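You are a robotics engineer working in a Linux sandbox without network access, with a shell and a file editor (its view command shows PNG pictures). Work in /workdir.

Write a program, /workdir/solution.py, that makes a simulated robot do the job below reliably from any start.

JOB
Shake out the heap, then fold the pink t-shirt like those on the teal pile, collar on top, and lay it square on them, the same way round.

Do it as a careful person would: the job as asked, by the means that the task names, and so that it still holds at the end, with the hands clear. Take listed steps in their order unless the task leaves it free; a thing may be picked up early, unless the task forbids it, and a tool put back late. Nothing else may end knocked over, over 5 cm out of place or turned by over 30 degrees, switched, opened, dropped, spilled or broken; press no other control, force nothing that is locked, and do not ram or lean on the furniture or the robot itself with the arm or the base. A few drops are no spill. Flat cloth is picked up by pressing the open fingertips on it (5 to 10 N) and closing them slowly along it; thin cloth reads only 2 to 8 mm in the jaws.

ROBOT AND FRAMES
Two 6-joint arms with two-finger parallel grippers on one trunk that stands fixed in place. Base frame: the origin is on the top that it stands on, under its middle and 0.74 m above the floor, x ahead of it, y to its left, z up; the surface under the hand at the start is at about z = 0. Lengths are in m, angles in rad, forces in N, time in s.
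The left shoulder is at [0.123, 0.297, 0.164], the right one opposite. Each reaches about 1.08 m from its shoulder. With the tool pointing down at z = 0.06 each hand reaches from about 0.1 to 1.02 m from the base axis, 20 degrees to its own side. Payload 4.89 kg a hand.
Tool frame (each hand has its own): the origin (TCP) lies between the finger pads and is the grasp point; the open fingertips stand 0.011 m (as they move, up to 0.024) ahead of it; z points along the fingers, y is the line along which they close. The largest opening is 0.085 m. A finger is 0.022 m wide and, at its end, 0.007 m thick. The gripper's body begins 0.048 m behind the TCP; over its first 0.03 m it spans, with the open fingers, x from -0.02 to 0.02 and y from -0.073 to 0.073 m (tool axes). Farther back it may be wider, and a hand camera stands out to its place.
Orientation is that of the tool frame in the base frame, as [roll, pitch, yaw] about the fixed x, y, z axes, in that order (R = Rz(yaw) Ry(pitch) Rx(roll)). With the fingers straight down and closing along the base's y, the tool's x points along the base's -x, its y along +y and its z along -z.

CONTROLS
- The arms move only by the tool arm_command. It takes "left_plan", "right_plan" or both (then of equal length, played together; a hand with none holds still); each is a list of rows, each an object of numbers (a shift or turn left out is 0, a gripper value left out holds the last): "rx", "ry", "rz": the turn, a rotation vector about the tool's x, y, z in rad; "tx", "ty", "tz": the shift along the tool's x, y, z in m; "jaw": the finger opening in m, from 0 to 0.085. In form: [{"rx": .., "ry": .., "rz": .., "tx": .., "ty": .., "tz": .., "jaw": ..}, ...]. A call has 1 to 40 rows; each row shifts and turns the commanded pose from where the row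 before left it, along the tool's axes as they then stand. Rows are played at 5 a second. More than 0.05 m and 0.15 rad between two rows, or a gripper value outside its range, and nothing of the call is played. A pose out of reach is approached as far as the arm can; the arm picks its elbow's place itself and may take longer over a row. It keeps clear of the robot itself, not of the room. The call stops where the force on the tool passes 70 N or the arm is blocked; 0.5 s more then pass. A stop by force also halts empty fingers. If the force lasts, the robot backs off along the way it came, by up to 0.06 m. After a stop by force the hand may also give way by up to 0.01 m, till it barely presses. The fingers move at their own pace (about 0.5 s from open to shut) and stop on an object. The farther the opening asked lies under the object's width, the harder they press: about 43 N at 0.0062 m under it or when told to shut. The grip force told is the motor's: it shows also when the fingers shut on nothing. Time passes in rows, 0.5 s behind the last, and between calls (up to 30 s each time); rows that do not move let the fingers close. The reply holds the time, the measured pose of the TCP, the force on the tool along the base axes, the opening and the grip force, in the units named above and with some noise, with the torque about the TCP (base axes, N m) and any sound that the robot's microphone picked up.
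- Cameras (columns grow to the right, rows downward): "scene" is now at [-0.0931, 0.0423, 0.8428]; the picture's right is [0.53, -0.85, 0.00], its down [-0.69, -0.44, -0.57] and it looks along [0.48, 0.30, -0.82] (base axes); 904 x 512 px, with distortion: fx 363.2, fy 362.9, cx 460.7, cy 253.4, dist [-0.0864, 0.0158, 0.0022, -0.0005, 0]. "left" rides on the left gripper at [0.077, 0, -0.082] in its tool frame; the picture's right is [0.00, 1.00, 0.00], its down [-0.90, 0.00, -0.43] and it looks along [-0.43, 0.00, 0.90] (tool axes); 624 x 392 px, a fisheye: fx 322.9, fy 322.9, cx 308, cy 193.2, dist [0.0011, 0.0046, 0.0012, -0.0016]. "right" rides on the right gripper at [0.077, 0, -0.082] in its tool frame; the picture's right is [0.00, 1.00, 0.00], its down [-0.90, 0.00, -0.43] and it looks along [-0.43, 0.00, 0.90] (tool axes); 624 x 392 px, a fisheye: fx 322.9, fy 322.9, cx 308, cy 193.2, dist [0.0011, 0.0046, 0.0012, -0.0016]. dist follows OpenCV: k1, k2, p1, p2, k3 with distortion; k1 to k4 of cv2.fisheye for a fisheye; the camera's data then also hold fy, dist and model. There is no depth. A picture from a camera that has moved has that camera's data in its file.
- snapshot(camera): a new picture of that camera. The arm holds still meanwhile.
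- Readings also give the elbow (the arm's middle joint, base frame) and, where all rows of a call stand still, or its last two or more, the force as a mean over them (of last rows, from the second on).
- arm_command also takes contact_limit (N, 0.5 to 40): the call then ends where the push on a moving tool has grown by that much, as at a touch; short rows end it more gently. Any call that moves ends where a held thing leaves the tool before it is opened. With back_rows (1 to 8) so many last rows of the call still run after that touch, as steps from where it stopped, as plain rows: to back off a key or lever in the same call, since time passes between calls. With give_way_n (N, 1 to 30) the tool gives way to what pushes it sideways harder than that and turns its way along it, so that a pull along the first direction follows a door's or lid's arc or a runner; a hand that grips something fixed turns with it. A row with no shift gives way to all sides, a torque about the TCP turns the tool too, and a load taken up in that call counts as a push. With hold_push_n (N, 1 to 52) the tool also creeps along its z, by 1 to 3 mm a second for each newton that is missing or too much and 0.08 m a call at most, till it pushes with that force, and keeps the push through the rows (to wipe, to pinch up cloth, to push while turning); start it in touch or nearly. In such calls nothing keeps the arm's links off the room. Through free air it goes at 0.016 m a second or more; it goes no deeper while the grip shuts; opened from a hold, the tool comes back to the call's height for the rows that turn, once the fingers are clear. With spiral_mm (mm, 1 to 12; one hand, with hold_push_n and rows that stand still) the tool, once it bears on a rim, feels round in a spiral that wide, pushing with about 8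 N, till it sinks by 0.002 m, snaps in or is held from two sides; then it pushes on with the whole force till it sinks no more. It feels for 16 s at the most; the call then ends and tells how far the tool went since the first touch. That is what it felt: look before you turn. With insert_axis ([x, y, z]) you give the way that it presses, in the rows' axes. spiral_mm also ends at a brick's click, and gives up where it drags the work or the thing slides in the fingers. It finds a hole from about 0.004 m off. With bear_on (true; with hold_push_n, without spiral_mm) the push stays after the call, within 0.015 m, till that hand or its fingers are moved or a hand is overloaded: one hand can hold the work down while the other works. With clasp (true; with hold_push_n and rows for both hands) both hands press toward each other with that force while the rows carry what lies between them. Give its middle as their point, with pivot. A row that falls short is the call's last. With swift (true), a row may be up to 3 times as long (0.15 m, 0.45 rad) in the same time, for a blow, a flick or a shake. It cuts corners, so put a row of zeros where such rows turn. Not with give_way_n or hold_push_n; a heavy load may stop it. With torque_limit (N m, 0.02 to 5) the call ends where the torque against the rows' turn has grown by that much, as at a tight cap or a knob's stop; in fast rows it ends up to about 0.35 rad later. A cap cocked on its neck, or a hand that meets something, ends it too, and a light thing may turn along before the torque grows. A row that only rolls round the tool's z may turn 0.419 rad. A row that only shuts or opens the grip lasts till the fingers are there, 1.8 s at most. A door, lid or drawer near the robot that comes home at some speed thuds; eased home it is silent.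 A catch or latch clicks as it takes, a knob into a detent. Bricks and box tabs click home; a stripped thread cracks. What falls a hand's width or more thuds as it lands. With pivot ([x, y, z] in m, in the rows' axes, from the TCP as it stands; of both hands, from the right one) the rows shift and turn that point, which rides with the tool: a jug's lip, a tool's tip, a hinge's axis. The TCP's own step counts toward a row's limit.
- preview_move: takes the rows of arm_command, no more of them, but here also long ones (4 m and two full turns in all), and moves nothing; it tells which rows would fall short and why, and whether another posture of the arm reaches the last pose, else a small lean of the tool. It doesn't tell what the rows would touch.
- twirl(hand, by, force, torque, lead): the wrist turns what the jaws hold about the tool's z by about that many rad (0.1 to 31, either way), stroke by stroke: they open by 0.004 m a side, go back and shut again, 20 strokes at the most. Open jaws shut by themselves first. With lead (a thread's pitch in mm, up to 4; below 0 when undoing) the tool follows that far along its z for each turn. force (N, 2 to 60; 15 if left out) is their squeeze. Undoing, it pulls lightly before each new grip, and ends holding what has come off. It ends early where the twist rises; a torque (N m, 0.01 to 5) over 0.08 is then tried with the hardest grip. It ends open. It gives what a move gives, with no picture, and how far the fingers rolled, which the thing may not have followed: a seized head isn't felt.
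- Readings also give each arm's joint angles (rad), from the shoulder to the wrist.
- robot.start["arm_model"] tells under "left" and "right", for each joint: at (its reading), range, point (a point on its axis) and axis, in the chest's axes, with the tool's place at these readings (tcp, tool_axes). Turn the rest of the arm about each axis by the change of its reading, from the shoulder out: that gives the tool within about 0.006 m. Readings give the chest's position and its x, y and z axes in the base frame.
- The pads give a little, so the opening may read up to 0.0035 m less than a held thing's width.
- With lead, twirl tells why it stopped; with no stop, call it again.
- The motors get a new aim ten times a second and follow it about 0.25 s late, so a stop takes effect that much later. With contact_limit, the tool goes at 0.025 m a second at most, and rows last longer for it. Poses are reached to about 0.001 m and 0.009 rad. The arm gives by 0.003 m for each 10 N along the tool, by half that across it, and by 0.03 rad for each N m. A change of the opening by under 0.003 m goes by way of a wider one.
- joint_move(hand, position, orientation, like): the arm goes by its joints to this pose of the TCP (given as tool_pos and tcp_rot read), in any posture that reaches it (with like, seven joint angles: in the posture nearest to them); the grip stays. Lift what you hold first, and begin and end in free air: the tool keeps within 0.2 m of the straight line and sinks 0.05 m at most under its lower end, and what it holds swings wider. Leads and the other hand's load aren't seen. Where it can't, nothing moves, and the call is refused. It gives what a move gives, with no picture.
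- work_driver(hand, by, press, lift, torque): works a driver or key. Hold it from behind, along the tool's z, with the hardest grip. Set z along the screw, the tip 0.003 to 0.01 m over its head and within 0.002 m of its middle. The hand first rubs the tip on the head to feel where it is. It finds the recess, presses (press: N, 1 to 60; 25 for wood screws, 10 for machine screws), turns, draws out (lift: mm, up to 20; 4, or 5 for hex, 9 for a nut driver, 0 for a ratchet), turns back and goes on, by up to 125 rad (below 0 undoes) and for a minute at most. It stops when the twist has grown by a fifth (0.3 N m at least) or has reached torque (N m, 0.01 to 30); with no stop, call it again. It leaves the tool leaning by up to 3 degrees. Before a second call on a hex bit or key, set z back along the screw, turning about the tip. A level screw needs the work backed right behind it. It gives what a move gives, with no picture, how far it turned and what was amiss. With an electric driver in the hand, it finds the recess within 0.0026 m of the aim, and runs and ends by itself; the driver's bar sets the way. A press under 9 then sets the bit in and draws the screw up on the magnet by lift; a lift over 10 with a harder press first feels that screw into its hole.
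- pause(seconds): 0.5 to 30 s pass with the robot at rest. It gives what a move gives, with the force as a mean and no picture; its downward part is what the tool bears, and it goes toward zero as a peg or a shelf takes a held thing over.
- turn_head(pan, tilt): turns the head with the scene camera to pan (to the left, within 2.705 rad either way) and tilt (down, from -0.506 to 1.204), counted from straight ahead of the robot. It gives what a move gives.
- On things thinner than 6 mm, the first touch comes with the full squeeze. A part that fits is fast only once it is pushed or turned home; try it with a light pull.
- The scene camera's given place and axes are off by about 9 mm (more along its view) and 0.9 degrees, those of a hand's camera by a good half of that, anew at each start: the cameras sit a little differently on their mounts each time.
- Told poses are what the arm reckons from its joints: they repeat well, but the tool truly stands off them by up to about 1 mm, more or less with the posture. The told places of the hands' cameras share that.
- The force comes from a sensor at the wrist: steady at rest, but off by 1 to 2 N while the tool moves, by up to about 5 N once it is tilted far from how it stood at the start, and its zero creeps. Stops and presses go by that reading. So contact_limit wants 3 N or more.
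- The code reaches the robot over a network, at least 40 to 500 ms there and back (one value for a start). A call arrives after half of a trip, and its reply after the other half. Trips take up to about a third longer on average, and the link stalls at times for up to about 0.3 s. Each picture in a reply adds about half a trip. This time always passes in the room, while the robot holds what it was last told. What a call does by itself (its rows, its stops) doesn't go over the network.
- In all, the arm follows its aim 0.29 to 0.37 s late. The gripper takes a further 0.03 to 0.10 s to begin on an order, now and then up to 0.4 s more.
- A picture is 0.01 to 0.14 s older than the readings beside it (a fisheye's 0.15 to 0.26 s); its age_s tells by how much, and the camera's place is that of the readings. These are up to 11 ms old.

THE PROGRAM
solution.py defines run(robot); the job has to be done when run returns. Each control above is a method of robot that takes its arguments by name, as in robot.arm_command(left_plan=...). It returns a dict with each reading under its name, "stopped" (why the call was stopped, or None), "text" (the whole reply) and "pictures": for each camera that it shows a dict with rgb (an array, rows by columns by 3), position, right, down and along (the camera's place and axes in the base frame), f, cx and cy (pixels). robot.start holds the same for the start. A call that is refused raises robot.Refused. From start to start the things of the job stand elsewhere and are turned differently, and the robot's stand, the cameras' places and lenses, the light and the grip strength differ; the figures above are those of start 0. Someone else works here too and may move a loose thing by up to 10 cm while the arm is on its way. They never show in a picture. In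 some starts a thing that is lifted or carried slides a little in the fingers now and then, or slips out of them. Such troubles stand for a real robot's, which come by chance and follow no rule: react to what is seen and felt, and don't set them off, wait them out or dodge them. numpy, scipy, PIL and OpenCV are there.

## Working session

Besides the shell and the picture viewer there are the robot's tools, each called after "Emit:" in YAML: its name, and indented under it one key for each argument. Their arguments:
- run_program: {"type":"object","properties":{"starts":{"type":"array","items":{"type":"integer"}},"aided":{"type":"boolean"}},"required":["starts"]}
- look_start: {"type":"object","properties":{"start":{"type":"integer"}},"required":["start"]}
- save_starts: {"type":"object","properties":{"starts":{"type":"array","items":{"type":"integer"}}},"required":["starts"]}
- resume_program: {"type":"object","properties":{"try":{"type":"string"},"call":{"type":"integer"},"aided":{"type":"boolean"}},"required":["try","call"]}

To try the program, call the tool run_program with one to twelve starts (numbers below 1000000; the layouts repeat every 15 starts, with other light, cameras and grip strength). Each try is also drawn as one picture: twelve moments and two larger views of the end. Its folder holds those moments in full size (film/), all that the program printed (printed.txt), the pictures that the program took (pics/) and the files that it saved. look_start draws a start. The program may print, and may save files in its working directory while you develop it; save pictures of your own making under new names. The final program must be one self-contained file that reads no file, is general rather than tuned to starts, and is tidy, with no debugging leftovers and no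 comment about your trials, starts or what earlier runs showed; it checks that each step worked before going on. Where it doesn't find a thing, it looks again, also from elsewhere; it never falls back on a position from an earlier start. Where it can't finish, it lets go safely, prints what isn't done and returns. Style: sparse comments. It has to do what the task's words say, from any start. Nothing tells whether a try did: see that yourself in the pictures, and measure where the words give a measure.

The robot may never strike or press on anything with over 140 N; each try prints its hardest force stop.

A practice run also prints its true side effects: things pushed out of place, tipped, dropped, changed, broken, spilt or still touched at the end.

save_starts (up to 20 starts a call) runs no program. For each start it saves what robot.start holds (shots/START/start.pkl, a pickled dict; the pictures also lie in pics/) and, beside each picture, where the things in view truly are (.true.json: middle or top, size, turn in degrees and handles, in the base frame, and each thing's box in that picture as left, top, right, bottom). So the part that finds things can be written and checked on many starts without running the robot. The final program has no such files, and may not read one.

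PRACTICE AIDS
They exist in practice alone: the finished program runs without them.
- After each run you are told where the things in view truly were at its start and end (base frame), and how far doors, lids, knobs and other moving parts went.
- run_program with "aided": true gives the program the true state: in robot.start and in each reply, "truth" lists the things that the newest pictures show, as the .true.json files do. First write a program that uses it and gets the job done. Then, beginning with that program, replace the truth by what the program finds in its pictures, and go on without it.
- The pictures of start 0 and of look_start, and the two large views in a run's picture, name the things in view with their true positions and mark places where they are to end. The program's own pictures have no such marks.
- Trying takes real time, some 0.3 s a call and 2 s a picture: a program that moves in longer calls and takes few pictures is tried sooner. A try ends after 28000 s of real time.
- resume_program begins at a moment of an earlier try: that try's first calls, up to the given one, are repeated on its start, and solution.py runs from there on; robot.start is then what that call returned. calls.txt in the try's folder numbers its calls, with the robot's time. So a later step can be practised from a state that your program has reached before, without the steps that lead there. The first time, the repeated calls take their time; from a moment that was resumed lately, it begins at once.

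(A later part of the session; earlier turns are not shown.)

View /tmp/a.png

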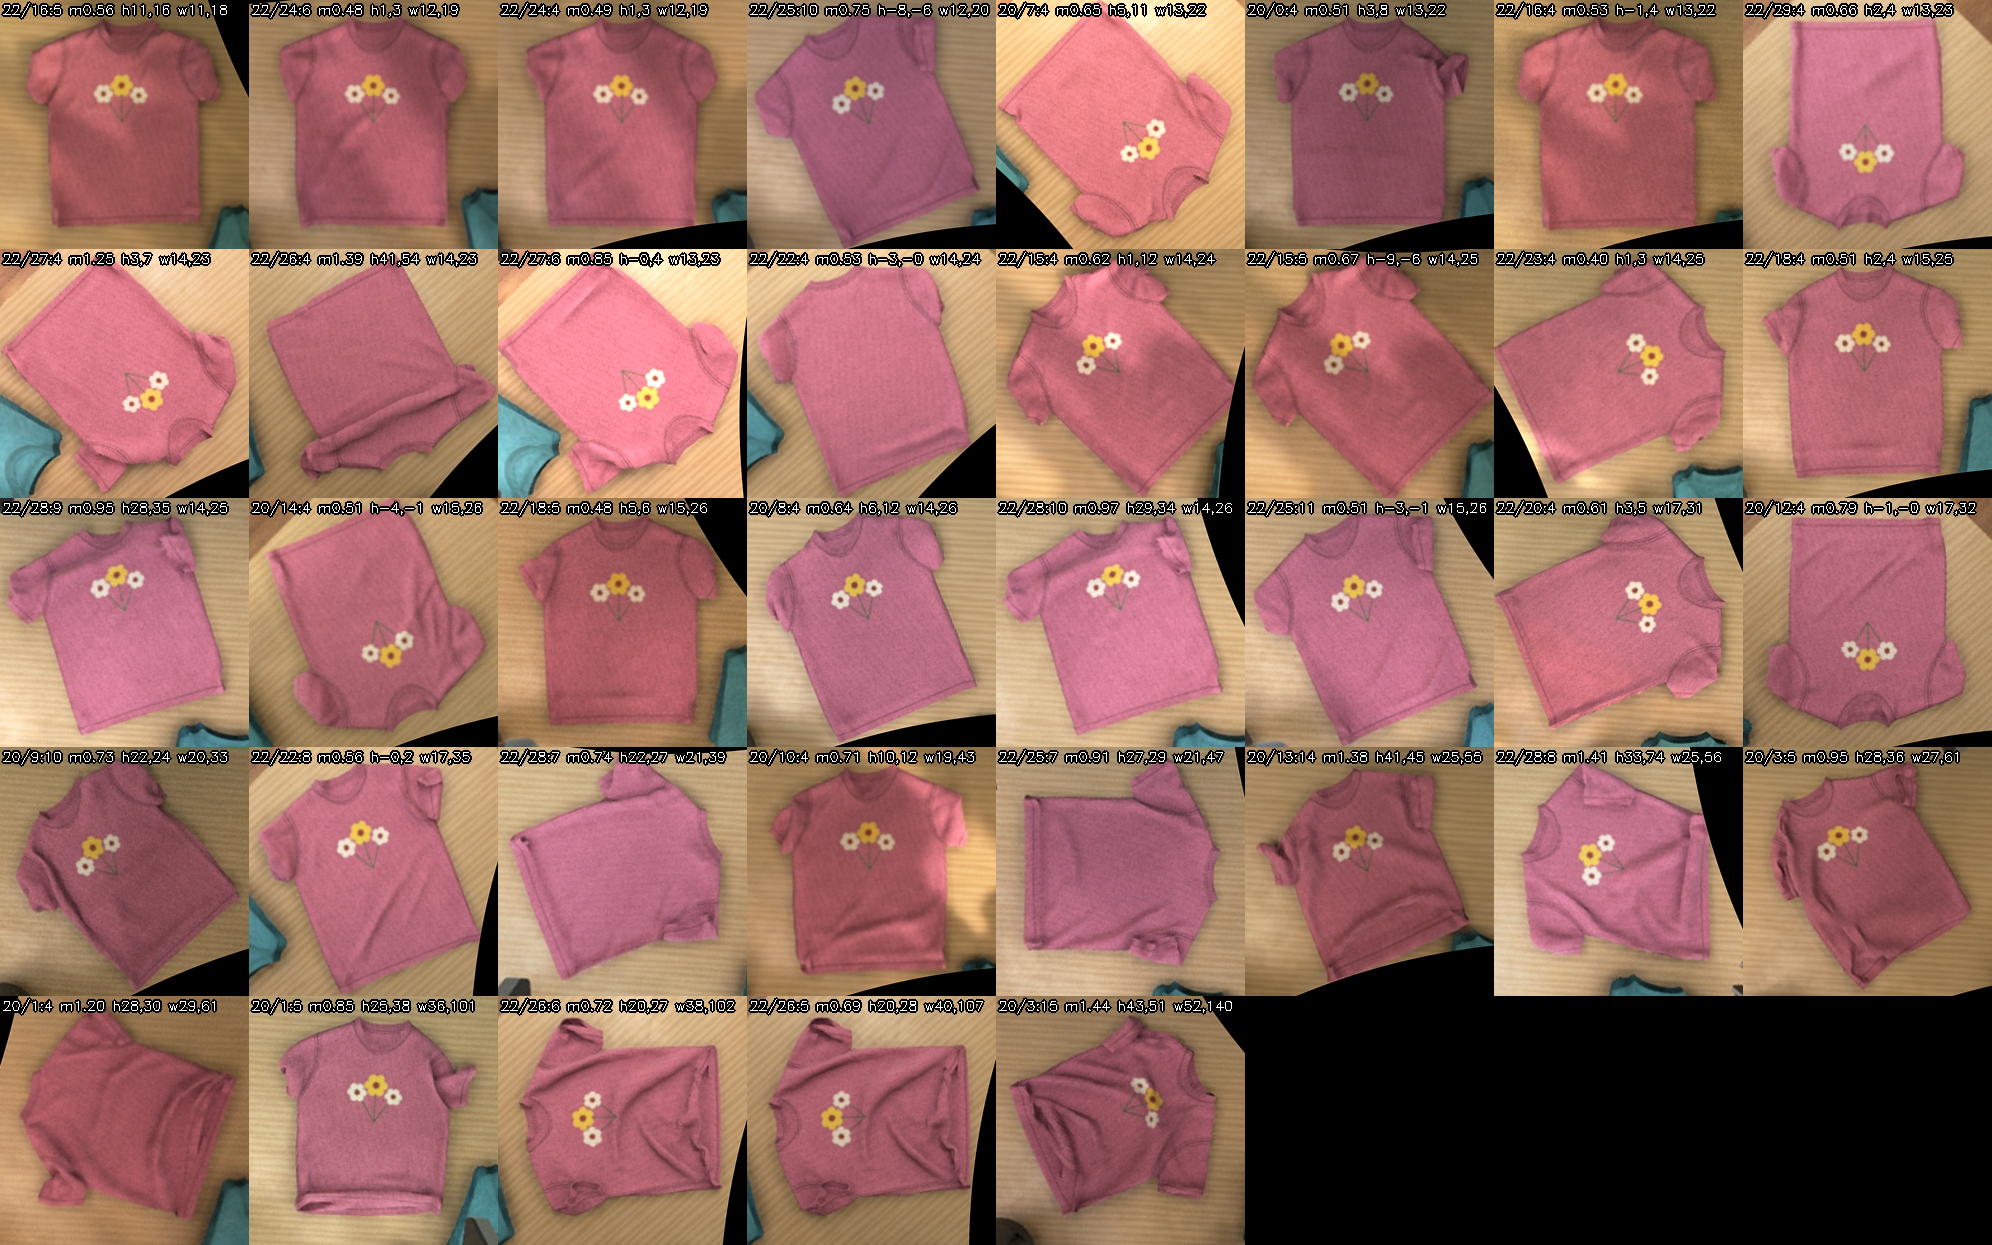

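```bash
cd /workdir/dev; ls; wc -l src/*; cat build.sh; cat src/p0_head.py; cat src/p6_job.py
```

```text
base0.py
build.sh
cal.py
e1.py
e10.py
e11.py
e2.py
e3.py
e4.py
e5.py
e6.py
e7.py
e8.py
e9.py
ed.py
ev.py
flat.py
geo.py
kin.py
lays.py
lib.py
mock.py
mocks.sh
sheet.py
show.py
sm.py
src
src_016
src_020
strip.py
t.py
t2.py
tables.pkl
vs.py
why.py
x1.py
zoom.py
   71 src/p0_head.py
   76 src/p1_arm.py
  195 src/p2_plan.py
  104 src/p3_vision.py
  162 src/p4_cloth.py
  109 src/p5_hands.py
  655 src/p6_job.py
  254 src/z_dev.py
 1626 total
cd /workdir/dev; cat src/p[0-9]*.py > ../solution.py
if [ "$1" != final ]; then cat src/z_dev.py >> ../solution.py; [ -n "$1" ] && echo "$1" >> ../solution.py; fi
python -m py_compile ../solution.py; rm -rf ../__pycache__
"""Shakes out a pink t-shirt, folds it and lays it on the teal pile.

A hand's state is (x, y, z, yaw, tilt, roll): the point between its fingertips, the heading that its
camera looks toward, a lean about the closing line and a lean across it. Index 0 is left, 1 is right.
"""
import contextlib
import itertools
from collections import namedtuple

import cv2
import numpy as np
from scipy import linalg, ndimage, optimize
from scipy.spatial.transform import Rotation

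SIDES = ("left", "right")
UP = np.array([0.0, 0.0, 1.0])
TIP = 0.02
STEPS, STACKINGS = 40, 3


class Trouble(Exception):
    """A step didn't work."""


class Unfinished(Exception):
    """Trying on is of no use."""


class NoWay(Trouble):
    """No route was found; nothing has moved."""


class Moved(Trouble):
    """A thing no longer lies where it was seen."""


def unit(v):
    return v / (np.linalg.norm(v, axis=-1, keepdims=True) + 1e-12)


def dot(a, b):
    return np.sum(a * b, axis=-1)


def wrap(angle):
    return (angle + np.pi) % (2 * np.pi) - np.pi


def heading(v):
    return np.arctan2(v[..., 1], v[..., 0])


def toward(angle):
    return np.stack([np.cos(angle), np.sin(angle)], -1)


def place(pose, points):
    """Points given as (along, to the left) of a pose (x, y, heading), in the base frame."""
    points = np.asarray(points, float)
    return pose[:2] + points[..., :1] * toward(pose[2]) + points[..., 1:] * toward(pose[2] + np.pi / 2)


def local(pose, points):
    d = np.asarray(points, float) - pose[:2]
    return np.stack([d @ toward(pose[2]), d @ toward(pose[2] + np.pi / 2)], -1)


def box(along, across, n=5):
    return np.stack(np.meshgrid(np.linspace(*along, n), np.linspace(*across, n)), -1).reshape(-1, 2)


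# ---------------------------------------------------------------- the job

BOTH = np.array([True, True])
FLIPS = np.pi * np.array([(0, 0), (0, 1), (1, 0), (1, 1)])
TOUCH, HOVER, DRAG = 0.012, 0.13, 0.025
HEM_SPAN = 2 * HALF_WIDTH - 0.04
HEM_INSET, HEM_LEAST, TAPER, PULL = 0.026, 0.0034, 0.005, 0.0
INSET, LEAN = 0.047, 0.025


def line_of(points):
    """The heading from the left hand's point to the right hand's, counted so that the arms don't cross on the way."""
    return wrap(heading(points[1, :2] - points[0, :2]) + np.pi / 2) - np.pi / 2


def span_of(points):
    return np.linalg.norm(points[1, :2] - points[0, :2])


def moved(aim, shift=(0, 0), z=None):
    aim = aim.copy()
    aim[:, :2] += shift
    aim[:, 2] = aim[:, 2] if z is None else z
    return aim


def splayed(aim):
    """Hands that are close together lean apart, so that their bodies have room."""
    facing = np.cos(aim[:, 3] - heading(aim[::-1, :2] - aim[:, :2]))
    aim[:, 4] = facing * max(0.14 - span_of(aim), 0) / 0.24
    return aim


def firmness(used, firm):
    return np.where(np.array(used)[:, None], firm, FREE)


class Job:
    def __init__(self, robot):
        self.hands = Hands(robot)
        self.table = self.planner = self.pile = self.spots = self.spot = None
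        self.shirt_at = None
        self.laid, self.released = None, np.full((2, 2), np.inf)
        self.folded, self.heading, self.calibrated = [], None, False
        self.failures = self.lifts = self.hem_lifts = self.stackings = 0

    # -- looking

    def panorama(self, pans=(2.0, 1.0, 0.0, -1.0, -2.0)):
        pictures = []
        for pan in pans:
            self.hands.call("turn_head", pan=pan, tilt=1.1)
            pictures.append(self.hands.picture("scene"))
        return pictures

    def survey(self):
        pictures = self.panorama()
        self.table = Table([View(p, self.hands.balls(), (0, 0), 1.2, 0.008, 0) for p in pictures])
        self.planner = Planner(self.hands.arms, self.table)
        self.shirt_at = self.glimpse(pictures + [self.hands.robot.start["pictures"][side] for side in SIDES], View.pink)
        self.find_pile(self.glimpse(pictures, View.teal))
        self.hands.call("turn_head", pan=float(heading(place(self.table.pose, self.table.extent.mean(1)) - POST[3, :2])), tilt=1.0)

    def glimpse(self, pictures, colour):
        """Roughly where the largest patch of a colour lies on the table."""
        views = [View(p, self.hands.balls(), (0.1, 0), 1.0, 0.008, 0.03) for p in pictures]
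        on_table = self.table.past(views[0].xy).max(-1) < (0.05 if colour is View.pink else -0.04)
        patches = [Patch.find(view, colour(view) & on_table, 0.002) for view in views]
        return max((p for p in patches if p), key=lambda p: p.area).centre if any(patches) else None

    def search_points(self):
        points = place(self.table.pose, box(*(self.table.extent + [0.2, -0.2]), 3))
        return sorted(points, key=lambda p: np.linalg.norm(p - [0.4, 0]))

    def resting(self):
        """Places for an idle hand: where it is, or drawn in toward its base."""
        now = self.hands.state
        now[:, 2], now[:, 4:] = np.maximum(now[:, 2], 0.25), 0
        swings = np.array([-0.5, 0.3, 1.0, 1.6])[:, None] * [1, -1]
        return [now] + [self.hands.unwound(np.c_[self.hands.bases + 0.34 * toward(s), [0.4, 0.4], s, np.zeros((2, 2))])
                        for s in swings]

    def look(self, target, radius, height, z, turns, eyes=(0, 1)):
        """A view of a place from straight above, by whichever hand and turn gets there most easily."""
        rests, options = self.resting(), []
        for i in eyes:
            used, out = np.arange(2) == i, heading(target - self.hands.bases[i])
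            firm, sight = firmness(used, np.array([4, 4, 4, 0.3, 1.5, 1.5])), (*target, radius, i)
            for yaw, slant in [(out + turn, 0) for turn in turns] + [(out, 0.35)]:
                eye = np.array([0, 0, 0, yaw, slant - 0.25, 0])
                axes = tool_pose(eye)[1]
                eye[:3] = np.r_[target - height * np.tan(slant) * toward(yaw), height] + axes @ [-0.077, 0, 0.082 + TIP]
                for rest in rests:
                    aim = self.hands.unwound(np.where(used[:, None], eye, rest))
                    extra = 0.004 * ((aim - rests[0]) ** 2 @ [10, 10, 10, 1, 0, 0]).sum() + 0.5 * slant
                    options.append((extra, i, knot(aim, firm, floor=0.2, sight=sight)))
        costs = self.planner.judge([[k] for _, _, k in options]) + [extra for extra, _, _ in options]
        best = (options[n] for n in np.argsort(costs)[:16])
        routes = ((i, Route(k.aim, k.firm, floor=0.2, sight=k.sight)) for _, i, k in best)
        i, route = self.choose(routes, "look from above", wanted=1)
        self.hands.move(route.states[1:], jaws=(0.03, 0.03), step=0.045)
        self.hands.open(np.arange(2) == i, 0.085)
        return View(self.hands.picture(SIDES[i]), self.hands.balls(), target, radius + 0.14, z=z)

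    def calibrate(self):
        """Sees the shirt with each hand turned two ways; its seeming shift tells that camera's error."""
        self.calibrated = True
        for i in range(2):
            patches, axes = [], []
            for side in (-1, 1):
                with contextlib.suppress(NoWay):
                    view = self.look(self.shirt_at, 0.26, 0.6, 0.006, side * np.array([1.0, 1.4]), [i])
                    patches.append(Patch.find(view, view.pink()))
                    axes.append(self.hands.level_axes(i))
            if len(patches) == 2 and all(patch and patch.cut < 0.25 for patch in patches):
                shift, turn = patches[0].shift_from(patches[1]), axes[0] - axes[1]
                if np.linalg.norm(shift) < 0.03:
                    self.hands.camera_errors[i] = np.linalg.solve(turn.T @ turn + 0.15 * np.eye(2), shift @ turn)

    def find(self, name, guess, colour, radius, height, z, **areas):
        """The whole outline of a thing; where it isn't seen whole, looks again, also from elsewhere."""
        targets, best, tries = [] if guess is None else [guess], None, 0
        others = iter(self.search_points())
        while tries < 3:
            target = targets.pop() if targets else next(others, None)
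            if target is None:
                break
            try:
                view = self.look(target, radius, height, z, 0.5 * tries + np.arange(-2, 3) * np.pi / 3)
            except NoWay:
                continue
            patch = Patch.find(view, colour(view) & (self.table.past(view.xy).max(-1) < (0.08 if colour is View.pink else 0)), **areas)
            if patch:
                if patch.cut < 0.06 and np.linalg.norm(patch.centre - target) < 0.5 * radius:
                    return patch
                best, tries = min(best or patch, patch, key=lambda p: p.cut), tries + 1
                targets.append(patch.centre)
        if not best:
            raise Trouble(f"the {name} wasn't found")
        return best

    def find_pile(self, guess):
        pose, misfit = pile_pose(self.find("pile", guess, View.teal, 0.16, 0.5, PILE_TOP, least=0.015, most=0.08))
        if self.pile is None or misfit < 0.004:
            self.pile = pose

    def find_shirt(self):
        cloth = self.find("shirt", self.shirt_at, View.pink, 0.26, 0.6, 0.006)
        self.shirt_at = cloth.centre
        return cloth

    def still_there(self, cloth, used):
        """From just above it: whether the cloth lies as it was seen."""
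        inside = ndimage.binary_erosion(cloth.plain & cloth.mask, iterations=int(0.022 / cloth.view.step))
        for side, state in itertools.compress(zip(SIDES, self.hands.state), used):
            view = View(self.hands.picture(side), self.hands.balls(), state, 0.1, 0.003)
            wood = view.seen & (abs(view.hue - 36) < 14) & (view.saturation > 0.2) & (view.value > 0.2)
            gone, come = wood & (cloth.view.at(inside, view.xy) > 0.5), view.pink() & (cloth.outside(view.xy) > 0.05)
            if gone.sum() + come.sum() > 0.06 * view.seen.sum():
                return False
        return True

    # -- room to work

    def off_pile(self, points):
        return (abs(local(self.pile, points) + [0.108, 0]) - [0.115, 0.095]).max(-1)

    def crowding(self, points):
        """How far the worst of these points on the table intrudes on an edge, the pile or the robot."""
        feet = np.vstack([self.hands.bases, [0, 0]])
        robot = 0.13 - np.linalg.norm(points[..., None, :] - feet, axis=-1).min(-1)
        return np.maximum(np.max([self.table.past(points).max(-1) + 0.025, 0.025 - self.off_pile(points), robot], 0), 0).max(-1)

    def roomy(self, shape, each):
        """For every heading, the few best poses for a shape on the table, each with a cost."""
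        centres = place(self.table.pose, box(*self.table.extent, 40))
        awkward = ((np.linalg.norm(centres[:, None] - self.hands.bases, axis=-1) - 0.5) ** 2).sum(1)
        for turn in self.table.pose[2] + np.arange(0, 2 * np.pi, np.pi / 8):
            points = place(np.array([0, 0, turn]), shape)
            origins = centres - points.mean(0)
            costs = (15 * self.crowding(origins[:, None] + points)) ** 2
            order = costs + awkward + 0.3 * (centres[:, 0] < 0.15)
            for _ in range(each):
                k = order.argmin()
                order[np.linalg.norm(centres - centres[k], axis=1) < 0.06] = np.inf
                yield costs[k], np.r_[origins[k], turn]

    def grip(self, points, z, closing, flips=None):
        """Both hands upright at two points, closing along a heading, their cameras on the given or easier side."""
        aim = np.c_[points, z + np.zeros(2), closing + np.pi / 2 + np.zeros(2), np.zeros((2, 2))]
        aim[:, 3] += np.pi * (np.cos(aim[:, 3] - heading(points - self.hands.bases)) < 0) if flips is None else flips
        return self.hands.unwound(aim)

    def side_points(self, pose, side):
        return place(pose, [(-0.05, side * FOLD_LINE), (0.055 - LENGTH, side * (FOLD_LINE - TAPER))])

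    def folding_costs(self, poses):
        sides = [[knot(self.grip(self.side_points(pose, side)[::order], TOUCH, pose[2] + np.pi / 2), CREASE)]
                 for pose in poses for side in (1, -1) for order in (1, -1)]
        left = (FOLD_LINE + 0.005 - INSET) * np.sign(np.cos(self.pile[2]))
        halves = []
        for pose in poses:
            points = place(pose, [(-HALF_LINE, left), (-HALF_LINE, -left)])
            aim = self.grip(points, TOUCH, pose[2])
            aim[:, 3] = heading(points[::-1] - points)
            halves.append([knot(splayed(aim), CREASE), knot(moved(aim, 0.2 * toward(pose[2]), 0.28), TRACK)])
        turns = wrap(np.array(poses)[:, 2] - self.pile[2])
        return self.planner.judge(sides).reshape(-1, 2, 2).min(2).sum(1) + self.planner.judge(halves) + (turns / 2) ** 4

    def find_spots(self):
        """Poses in which the spread shirt has room and can be folded."""
        spots = sorted(self.roomy(np.vstack([SHIRT, box((-LENGTH, -0.03), (-0.15, 0.15))]), 3), key=lambda s: s[0])[:30]
        costs = self.folding_costs([pose for _, pose in spots]) + [cost for cost, _ in spots]
        self.spots = [(costs[k], spots[k][1]) for k in np.argsort(costs) if costs[k] < costs.min() + 1.0]

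    # -- routes

    def transit(self, goal):
        """A route for the empty hands to a goal: straight, or else by way of their resting places."""
        now, rests = self.hands.state, self.resting()[2:4]
        detours = [[]] + [[rest] for rest in rests]
        detours += [[np.where(idle, rest, now), np.where(idle, rest, goal)] for rest in rests for idle in np.eye(2)[..., None]]
        for detour in detours:
            route = Route(now)
            for via in detour:
                route.to(via, FREE, floor=HOVER)
            if self.planner.plan(route.to(goal, FIXED, FREE, floor=HOVER - 0.01)):
                yield route

    def complete(self, route):
        """Adds the way to a planned route's start; False if the arms can't go all of it."""
        if route.given:
            return self.hands.within_reach(route.states)
        for lead in itertools.islice(self.transit(route.states[0]), 2):
            if self.hands.within_reach(np.concatenate([lead.states[:-1], route.states])):
                route.after(lead)
                return True
        return False

    def choose(self, routes, purpose, wanted=2):
        """The cheapest of the first few routes that can be planned, with what came along with it."""
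        for retries in (0, 2, 1):
            found, failed = [], []
< truncated lines 365-497 >
...(route, "start", "wide", BOTH, contact_limit=3.0, step=0.01):
                    self.hands.move([moved(self.hands.state, -0.014 * spread)])
                break
        return span_of(self.hands.state)

    def shake(self, used, ahead):
        now = self.hands.state
        for size in (1.0, 0.5):
            jolts = [(0.05, 0.03), (-0.05, -0.05)] * 2 + [(0, 0)]
            states = [np.where(used[:, None], moved(now, size * a * ahead, now[:, 2] + size * z), now) for a, z in jolts]
            if self.planner.strain(np.array(states)).max() < 0.015:
                left, right = self.hands.rows(np.repeat(states, 2, axis=0))
                self.hands.call("arm_command", left_plan=left, right_plan=right, swift=True)
                return

    def put_down(self, used, lays, span, depth):
        def routes():
            for _, lay in lays[:10]:
                route = Route(self.hands.state)
                self.to_top(route, used, lay, span, depth)
                self.lay_down(route, used, lay, span, depth)
                yield lay, route

        lay, route = self.choose(routes(), "lay the shirt down", wanted=1)
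        self.follow(route, "start", "top", used)
        self.hands.call("pause", seconds=2.0)
        self.follow(route, "top", "down", used, step=0.03)
        self.hands.open(used, 0.03)
        self.follow(route, "down", "away")
        self.laid, self.shirt_at = lay, place(lay, [-depth / 2, 0])
        self.released = self.lay_points(lay, span)

    def touch_height(self, points):
        return TOUCH + PILE_TOP * (self.off_pile(points) < 0.025)

    def near_lays(self, lays, points, span):
        """Lays in order of their cost with the turn from the line through these points added."""
        return sorted(((cost + 0.03 * (line_of(self.lay_points(lay, span)) - line_of(points)) ** 2, lay) for cost, lay in lays),
                      key=lambda l: l[0])

    def lift_two(self, cloth, points, span, depth, lays_for, exact=False):
        """Takes the cloth by two points, shakes it out between the hands and lays it down."""
        picks = [(order, self.grip(points[::order], self.touch_height(points[::order]), heading(points[1] - points[0]), flips))
                 for order in (1, -1) for flips in FLIPS]
        costs = self.planner.judge([[knot(aim, CORNER)] for _, aim in picks])
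        lays = {order: self.near_lays(lays_for(order), points[::order], span) for order in (1, -1)}
        options = sorted(((cost + more + 0.004 * (abs(aim[:, 3] - heading(aim[:, :2] - self.hands.bases)) ** 2).sum() + 0.05 * rank, order, aim, lay)
                          for cost, (order, aim) in zip(costs, picks) if cost < 0.6
                          for rank, (more, lay) in enumerate(lays[order][:4])), key=lambda o: o[0])
        (order, lay), route = self.choose((((order, lay), self.lifting(aim, BOTH, cloth, lay, span, depth))
                                           for _, order, aim, lay in options[:14]), "lift the shirt with both hands")
        self.take(route, BOTH, cloth, 0.035, HEM_LEAST if exact else 0.0015, deep=exact)
        self.follow(route, "pinch", "top", BOTH)
        span = min(self.stretch(span + 0.04 if exact else 0.5), 0.45)
        self.shake(BOTH, toward(lay[2]))
        others = lays[order] if exact else self.near_lays(self.free_lays(BOTH, span, depth), self.hands.state, span)
        self.put_down(BOTH, [(0, lay)] * exact + others, span, depth)

    def lift_one(self, cloth, point):
        """Takes the cloth by one point, shakes it out and lays it down lengthwise."""
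        points, depth, options = np.array([point, point]), 0.48, []
        for used in np.eye(2, dtype=bool):
            aims = [np.where(used[:, None], self.grip(points, self.touch_height(points), heading(point - cloth.centre) + np.pi / 2, flips),
                             self.resting()[0]) for flips in FLIPS[::3]]
            costs = self.planner.judge([[knot(aim, firmness(used, CORNER))] for aim in aims])
            if costs.min() < 0.6:
                lays = self.free_lays(used, 0, depth)[:4]
                options += [(cost + more, used, aim, lay) for cost, aim in zip(costs, aims) for more, lay in lays]
        (used, lay), route = self.choose((((used, lay), self.lifting(aim, used, cloth, lay, 0, depth))
                                          for _, used, aim, lay in sorted(options, key=lambda o: o[0])), "lift the shirt")
        self.take(route, used, cloth, 0.035, 0.0015, deep=False)
        self.follow(route, "pinch", "top", used)
        self.shake(used, toward(lay[2]))
        self.put_down(used, [(0, lay)], 0, depth)

    def lift_hem(self, cloth, pose, corners):
        """Takes the shirt by its hem and lays it front up where it can be folded, or on the way there."""
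        points = np.array([cloth.inset(corner, HEM_INSET) for corner in corners])
        front = 1 if shows_print(cloth, pose) else -1

        def final(order):
            lays = [(cost, np.r_[place(spot, [0.015 - LENGTH, 0]), spot[2] + np.pi, -front * order]) for cost, spot in self.spots]
            return [l for l in self.rank_lays(lays, BOTH, HEM_SPAN, LENGTH) if l[0] < self.spots[0][0] + 2]

        try:
            self.lift_two(cloth, points, HEM_SPAN, LENGTH, final, exact=True)
        except NoWay:
            lays = self.free_lays(BOTH, HEM_SPAN, LENGTH, swap=True)
            self.lift_two(cloth, points, HEM_SPAN, LENGTH, lambda order: lays, exact=True)

    def lift_corners(self, cloth, pose, misfit):
        """Takes the shirt by its sleeves where they show, else by far corners that weren't just held."""
        corners, shares = cloth.corners()
        trailing = np.zeros(len(corners)) if self.laid is None else -local(self.laid, corners)[:, 0]
        just_held = np.linalg.norm(corners[:, None] - self.released, axis=-1).min(1) < 0.07
        luck = self.planner.random.uniform(0, 0.03 * min(self.lifts, 5), len(corners))

        def promise(pair):
            return span_of(corners[pair]) + trailing[pair].max() + (luck - 0.2 * shares)[pair].sum() - just_held[pair].all()

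        pairs = sorted(map(list, itertools.combinations(range(len(corners)), 2)), key=promise, reverse=True)
        pairs = [cloth.nearest(place(pose, SLEEVES))] * int(misfit < 1.8) + [corners[pair] for pair in pairs[:2]]
        depth = 0.018 + 0.008 * (self.failures % 3)
        lays = self.free_lays(BOTH, 0.42, 0.38)
        for pair in pairs:
            with contextlib.suppress(NoWay):
                return self.lift_two(cloth, np.array([cloth.inset(p, depth) for p in pair]), 0.42, 0.38, lambda order: lays)
        for corner in corners[np.argsort(shares - trailing - luck)[:3]]:
            with contextlib.suppress(NoWay):
                return self.lift_one(cloth, cloth.inset(corner, depth))
        raise Trouble("the shirt is out of reach")

    def find_hem(self, cloth, pose, misfit):
        """The shirt's pose and the corners of its hem, if that shows and lifting it promises to help."""
        doubled = cloth.outside(place(pose, HEM)).mean() > 0.02
        if misfit < 1 or (misfit < 1.6 and self.hem_lifts < (2 if doubled else 3)):
            return pose, cloth.nearest(place(pose, [(-LENGTH, HALF_WIDTH + 0.02), (-LENGTH, -HALF_WIDTH - 0.02)]))
        for off, pose, ends in hem_poses(cloth) * (self.hem_lifts == 0):
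            if off < (0.018 if self.laid is not None and np.cos(pose[2] - self.laid[2]) > 0.6 else 0.011):
                return pose, ends

    def spread(self, cloth, pose, misfit):
        """One step toward a flat shirt."""
        hem = self.find_hem(cloth, pose, misfit)
        with contextlib.suppress(NoWay):
            if hem:
                self.lift_hem(cloth, *hem)
                self.hem_lifts += 1
                return
        self.hem_lifts = 0
        self.lift_corners(cloth, pose, misfit)
        self.lifts += 1

    # -- folding

    def creasing(self, points, closing):
        """The ways to pinch a fold line at two points, easiest first."""
        aims = [splayed(self.grip(points[::order], TOUCH, closing, flips)) for order in (1, -1) for flips in FLIPS]
        costs = self.planner.judge([[knot(aim, CREASE)] for aim in aims])
        costs += [0.004 * ((aim[:, 3] - heading(aim[:, :2] - self.hands.bases)) ** 2).sum() for aim in aims]
        return [aims[k] for k in np.argsort(costs) if costs[k] < 1.5]

    def set_down(self, route, aim, out, z):
        """Extends a route: brings a held fold down to aim, then strokes it flat outward."""
        route.to(moved(aim, -0.06 * out, z + 0.04), LAND).to(moved(aim, z=z), LAND * [1, 1, 1, 2, 1, 2], mark="down")
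        route.to(moved(aim, 0.03 * out, z + 0.004), NEAR).to(moved(aim, 0.04 * out, z + HOVER), LOOSE, mark="away")

    def allow_for_lean(self, route):
        """Cloth leaves leaning fingers aslant, so the last part of the route is shifted to make up for that."""
        if self.planner.plan(route):
            for k in range(route.marks["top"], len(route.knots)):
                fingers = tool_pose(route.states[min(k, route.marks["down"])])[1][:, :2, 2]
                route.knots[k].aim[:, :2] -= LEAN * fingers.mean(0)
        return route

    def let_go(self, route):
        self.hands.open(BOTH, 0.022)
        self.follow(route, "down", "away", step=0.02)

    def fold_side(self, cloth, pose, side):
        """Lifts the fold line till the side hangs free, then lowers it outward so that the side goes under."""
        out = side * toward(pose[2] + np.pi / 2)

        def routes():
            for aim in self.creasing(self.side_points(pose, side), heading(out)):
                route = self.approach(aim, BOTH, CREASE).to(moved(aim, -0.01 * out, 0.05), NEAR)
                route.to(moved(aim, -0.15 * out, 0.165), TRACK, mark="top")
                self.set_down(route, moved(aim, -0.012 * out), out, 0.02)
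                yield None, route

        route = self.choose(routes(), "fold a side")[1]
        self.take(route, BOTH, cloth, 0.045, 0.0028, deep=True)
        self.folded, self.heading = self.folded + [side], pose[2]
        self.follow(route, "pinch", "down", BOTH, step=0.03)
        self.let_go(route)

    def stack(self, cloth, pose):
        """Lifts the strip by its middle, so that it hangs doubled, and trails it onto the pile."""
        (left,), (right,) = cloth.edges(pose, -HALF_LINE)
        middle, span = (left + right) / 2, max(left - right - 2 * INSET, 0.085)
        points = place(pose, [(-HALF_LINE, middle + span / 2), (-HALF_LINE, middle - span / 2)])
        ahead, back = toward(pose[2]), -toward(self.pile[2])

        def routes():
            for aim in self.creasing(points, pose[2]):
                side = np.sign(local(pose, aim[0, :2])[1] - middle)
                ends = place(self.pile, [(-0.191, side * span / 2), (-0.191, -side * span / 2)])
                route = self.approach(aim, BOTH, CREASE).to(moved(aim, 0.01 * ahead, 0.05), NEAR)
                route.to(moved(aim, 0.17 * ahead, 0.22), TRACK).to(moved(aim, 0.17 * ahead, 0.30), CARRY, span=span)
                self.swing(route, BOTH, ends - (0.25 + PULL) * back, 0.29, 0.22, "top")
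                end = moved(route.end, (0.25 + PULL) * back)
                route.to(moved(end, -(0.19 + PULL) * back, 0.235), LAND, hang=0.17)
                self.set_down(route, end, back, PILE_TOP + 0.028)
                yield None, self.allow_for_lean(route)

        route = self.choose(routes(), "carry the shirt to the pile", wanted=2)[1]
        self.take(route, BOTH, cloth, 0.05, 0.004, deep=True)
        self.folded = []
        self.follow(route, "pinch", "top", BOTH, step=0.03)
        self.follow(route, "top", "down", BOTH, step=0.025)
        self.shirt_at, self.stackings = place(self.pile, [-0.11, 0]), self.stackings + 1
        self.let_go(route)

    def unstack(self, cloth):
        """Takes the shirt off the pile again by its shoulders."""
        pose = np.r_[cloth.centre, self.pile[2]]
        lays = self.free_lays(BOTH, 0.12, LENGTH)
        try:
            self.lift_two(cloth, place(pose, [(0.065, 0.06), (0.065, -0.06)]), 0.12, LENGTH, lambda order: lays, exact=True)
        except NoWay:
            self.lift_one(cloth, place(pose, (0.05, 0)))

    # -- all together

    def recover(self):
        """Lowers what the hands still hold, lets go and lifts them clear."""
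        used = self.hands.holding
        if (self.hands.state[used, 2] > 0.2).any():
            span = span_of(self.hands.state) * used.all()
            try:
                return self.put_down(used, self.free_lays(used, span, 0.4), span, 0.4)
            except Trouble:
                pass
        self.hands.open(BOTH, 0.03)
        now = self.hands.state
        raised = moved(now, z=np.maximum(now[:, 2], HOVER + 0.03))
        route = Route(now).to(raised, LOOSE)
        self.hands.move(route.states[1:] if self.planner.plan(route) else [raised], contact_limit=15)

    def step(self):
        """Looks at the shirt and does what is next; returns True once it lies neatly on the pile."""
        if self.stackings and self.off_pile(self.shirt_at) < -0.04:
            cloth = self.find("shirt", self.shirt_at, View.pink, 0.16, 0.5, PILE_TOP + 0.015)
            self.shirt_at = cloth.centre
            if untidiness(cloth, self.pile) < 1:
                return True
            if self.stackings == STACKINGS:
                raise Unfinished("the shirt lies on the pile, but not neatly")
            if self.off_pile(cloth.centre) < -0.04:
                return self.unstack(cloth)
        cloth = self.find_shirt()
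        if not self.calibrated and cloth.area > 0.08:
            self.calibrate()
            cloth = self.find_shirt()
        if self.folded:
            pose, misfit = shirt_pose(cloth, self.folded, self.heading + np.array([-0.5, 0, 0.5]))
        if not self.folded or misfit > 1.5:
            self.folded = []
            pose, misfit = shirt_pose(cloth)
        if len(self.folded) == 2:
            self.find_pile(place(self.pile, [-0.11, 0]))
            self.stack(cloth, pose)
        elif self.folded:
            self.fold_side(cloth, pose, -self.folded[0])
        elif misfit < 1 and shows_print(cloth, pose) and self.folding_costs([pose])[0] < self.spots[0][0] + 1.5:
            self.fold_side(cloth, pose, 1)
        else:
            self.spread(cloth, pose, misfit)
        return False

    def work(self):
        self.survey()
        self.find_spots()
        for _ in range(STEPS):
            try:
                if self.step():
                    return
            except Trouble as trouble:
                print("Trying again:", trouble)
                self.failures += 1
                self.recover()
        raise Unfinished("the shirt doesn't lie neatly folded on the pile")


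def run(robot):
    try:
        Job(robot).work()
        print("The shirt lies folded on the pile.")
    except (Trouble, Unfinished) as trouble:
        print("Not done:", trouble)
```

```bash
cd /workdir/dev; sed -n 235,380p src/p6_job.py
```

```text
            if self.hands.within_reach(np.concatenate([lead.states[:-1], route.states])):
                route.after(lead)
                return True
        return False

    def choose(self, routes, purpose, wanted=2):
        """The cheapest of the first few routes that can be planned, with what came along with it."""
        for retries in (0, 2, 1):
            found, failed = [], []
            for note, route in routes:
                planned = self.planner.plan(route, retries)
                if planned and self.complete(route):
                    found.append((note, route))
                else:
                    route.caution *= 3 if planned else 1
                    failed.append((note, route))
                if len(found) == wanted:
                    break
            if found:
                return min(found, key=lambda f: f[1].cost)
            routes = sorted(failed, key=lambda f: f[1].strain)[:4]
        raise NoWay(f"the arms have no way to {purpose}")

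    def follow(self, route, start, end, used=(False, False), **options):
        """Plays the part of a route between two marks and checks that the used hands still hold the cloth."""
        touched = self.hands.move(route.states[route.marks[start] + 1:route.marks[end] + 1], **options)
        if not self.hands.holding[np.array(used)].all():
            raise Trouble("the cloth slipped out of the fingers")
        return touched

    def onward(self, route, used, aim, firm, way=None, **limits):
        """Extends a route for the used hands; an idle one stays out of the way."""
        route.to(np.where(used[:, None], aim, route.end), firmness(used, firm), firmness(used, firm if way is None else way),
                 floor=np.where(used, 0, 0.2), **limits)

    def approach(self, aim, used, firm):
        rest = self.resting()[0]
        hover = np.where(used[:, None], moved(aim, z=np.maximum(aim[:, 2] + 0.08, HOVER)), rest)
        route = Route(hover, firmness(used, NEAR), floor=np.where(used, 0, 0.2))
        self.onward(route, used, moved(aim, z=aim[:, 2] + 0.03), firm, NEAR)
        self.onward(route, used, aim, firm, mark="pinch")
        return route

    def take(self, route, used, cloth, opening, least, deep):
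        """Goes to the route's pinch and gets at least so much cloth into each used hand."""
        self.follow(route, "start", "hover", jaws=np.where(used, opening, 0.03), step=0.045)
        if not self.still_there(cloth, used):
            raise Moved("the shirt was moved")
        self.follow(route, "hover", "pinch", step=0.03)
        self.hands.pinch(used, opening, deep)
        for wider in (0.008, 0.016):
            poor, missed = used & (self.hands.openings < least), used & (self.hands.openings < 0.0015)
            if poor.any():
                self.hands.open(poor, opening + wider)
                if missed.any():
                    now = self.hands.state
                    raised = moved(now, z=now[:, 2] + 0.015 * missed)
                    inward = 0.009 * missed[:, None] * unit(cloth.centre - now[:, :2])
                    self.hands.move([raised, moved(raised, inward), moved(now, inward, now[:, 2] + 0.004 * missed)])
                self.hands.pinch(poor, opening + wider, True)
        if (used & ~self.hands.holding).any():
            raise Trouble("the fingers caught no cloth")
        self.laid = None

    def swing(self, route, used, points, z, hang, mark=None):
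        """Carries what hangs from the hands to new points, turning the hands along with the line between them."""
        first = route.end
        if not used.all():
            aim = moved(first, points - first[:, :2], z)
            aim[:, 3] += wrap(heading(points - self.hands.bases) - heading(first[:, :2] - self.hands.bases))
            return self.onward(route, used, aim, TRACK, CARRY, hang=hang * used, mark=mark)
        turn, spans = line_of(points) - line_of(first), (span_of(first), span_of(points))
        count = int(abs(turn) / 0.35) + 1
        for share in np.arange(1, count + 1) / count:
            span = np.interp(share, (0, 1), spans)
            aim = first.copy()
            aim[:, :2] = (first[:, :2] + share * (points - first[:, :2])).mean(0) + np.outer((-span / 2, span / 2), toward(line_of(first) + share * turn))
            aim[:, 2] += min(2 * share, 1) * (z - first[:, 2])
            aim[:, 3] += share * turn
            aim[:, 4:] *= 1 - share * route.given
            gained = span_of(route.end) - span
            route.to(aim, TRACK if share == 1 else CARRY, CARRY, mark, span=span + max(gained, 0) * (share < 1), hang=hang)

    # -- spreading

    def lay_points(self, lay, span):
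        """Where the hands end up; a lay is (x, y, heading of the drag, side that the left hand is on)."""
        return place(lay, [(0, lay[3] * span / 2), (0, -lay[3] * span / 2)])

    def rank_lays(self, lays, used, span, depth, swap=False):
        """Lays (cost, lay), with the cost of the arms' poses at their start and end added."""
        groups = []
        for _, lay in lays:
            points = self.lay_points(lay, span)
            aim = np.where(used[:, None], self.grip(points, 0.02, lay[2] + np.pi / 2), self.resting()[0])
            top = np.where(used[:, None], moved(aim, -(depth + DRAG) * toward(lay[2]), depth + 0.04), aim)
            groups.append([knot(aim, firmness(used, NEAR)), knot(top, firmness(used, TRACK), hang=depth * used)])
            if swap:
                groups[-1].append(knot(self.grip(points[::-1], TOUCH, lay[2] + np.pi / 2), CORNER))
        costs = self.planner.judge(groups) + [cost for cost, _ in lays]
        return [(costs[k], lays[k][1]) for k in np.argsort(costs)]

    def free_lays(self, used, span, depth, swap=False):
        shape = box((-depth, 0.02), (-span / 2 - 0.04, span / 2 + 0.04))
        handy = place(self.spots[0][1], [-LENGTH / 2, 0])
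        lays = [(cost / 3 + 3 * np.sum((place(pose, [-depth / 2, 0]) - handy) ** 2), np.r_[pose, side])
                for cost, pose in self.roomy(shape, 2) for side in (1, -1)[:used.sum()]]
        return self.rank_lays(sorted(lays, key=lambda l: l[0])[:48], used, span, depth, swap)

    def lay_down(self, route, used, lay, span, depth):
        """Extends a route from the top of a lay: the cloth trails onto the table behind the hands."""
        top, ahead = route.end, toward(lay[2])
        self.onward(route, used, moved(top, 0.012 * ahead, depth - 0.025), TRACK)
        self.onward(route, used, moved(top, (depth + DRAG - 0.055) * ahead, 0.05), TRACK)
        self.onward(route, used, moved(top, (depth + DRAG) * ahead, 0.018), NEAR, mark="down")
        self.onward(route, used, moved(top, (depth + DRAG + 0.015) * ahead, HOVER + 0.02), LOOSE, mark="away")

    def lifting(self, aim, used, cloth, lay, span, depth):
        """A whole route: pinch, lift, carry to the start of a lay, stretch there and lay down."""
        route = self.approach(aim, used, CORNER)
        inward = unit(cloth.centre - aim[used, :2].mean(0))
        self.onward(route, used, moved(aim, 0.01 * inward, aim[:, 2] + 0.05), NEAR)
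        self.onward(route, used, moved(aim, 0.07 * inward, 0.25), CARRY, span=span_of(aim) * used.all())
        self.to_top(route, used, lay, min(span, span_of(aim)) * used.all(), depth)
        if used.all():
            self.to_top(route, used, lay, span, depth, "stretched")
        self.lay_down(route, used, lay, span, depth)
        return route

    def to_top(self, route, used, lay, span, depth, mark="top"):
        self.swing(route, used, self.lay_points(lay, span) - (depth + DRAG) * toward(lay[2]), depth + 0.04, depth, mark)

    def stretch(self, longest):
        """Draws the hands apart till the cloth between them is taut, and eases off a little."""
        now = self.hands.state
        spread = np.outer((-0.5, 0.5), unit(now[1, :2] - now[0, :2]))
        for span in np.arange(longest, span_of(now), -0.03):
            route = Route(now)
            for between in np.linspace(span_of(now), span, 6)[1:]:
                route.to(moved(now, spread * (between - span_of(now))), CARRY * [3, 3, 1, 3, 3, 3], mark="wide", span=between)
            if self.planner.plan(route):
                if self.follow(route, "start", "wide", BOTH, contact_limit=3.0, step=0.01):
                    self.hands.move([moved(self.hands.state, -0.014 * spread)])
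                break
        return span_of(self.hands.state)
```

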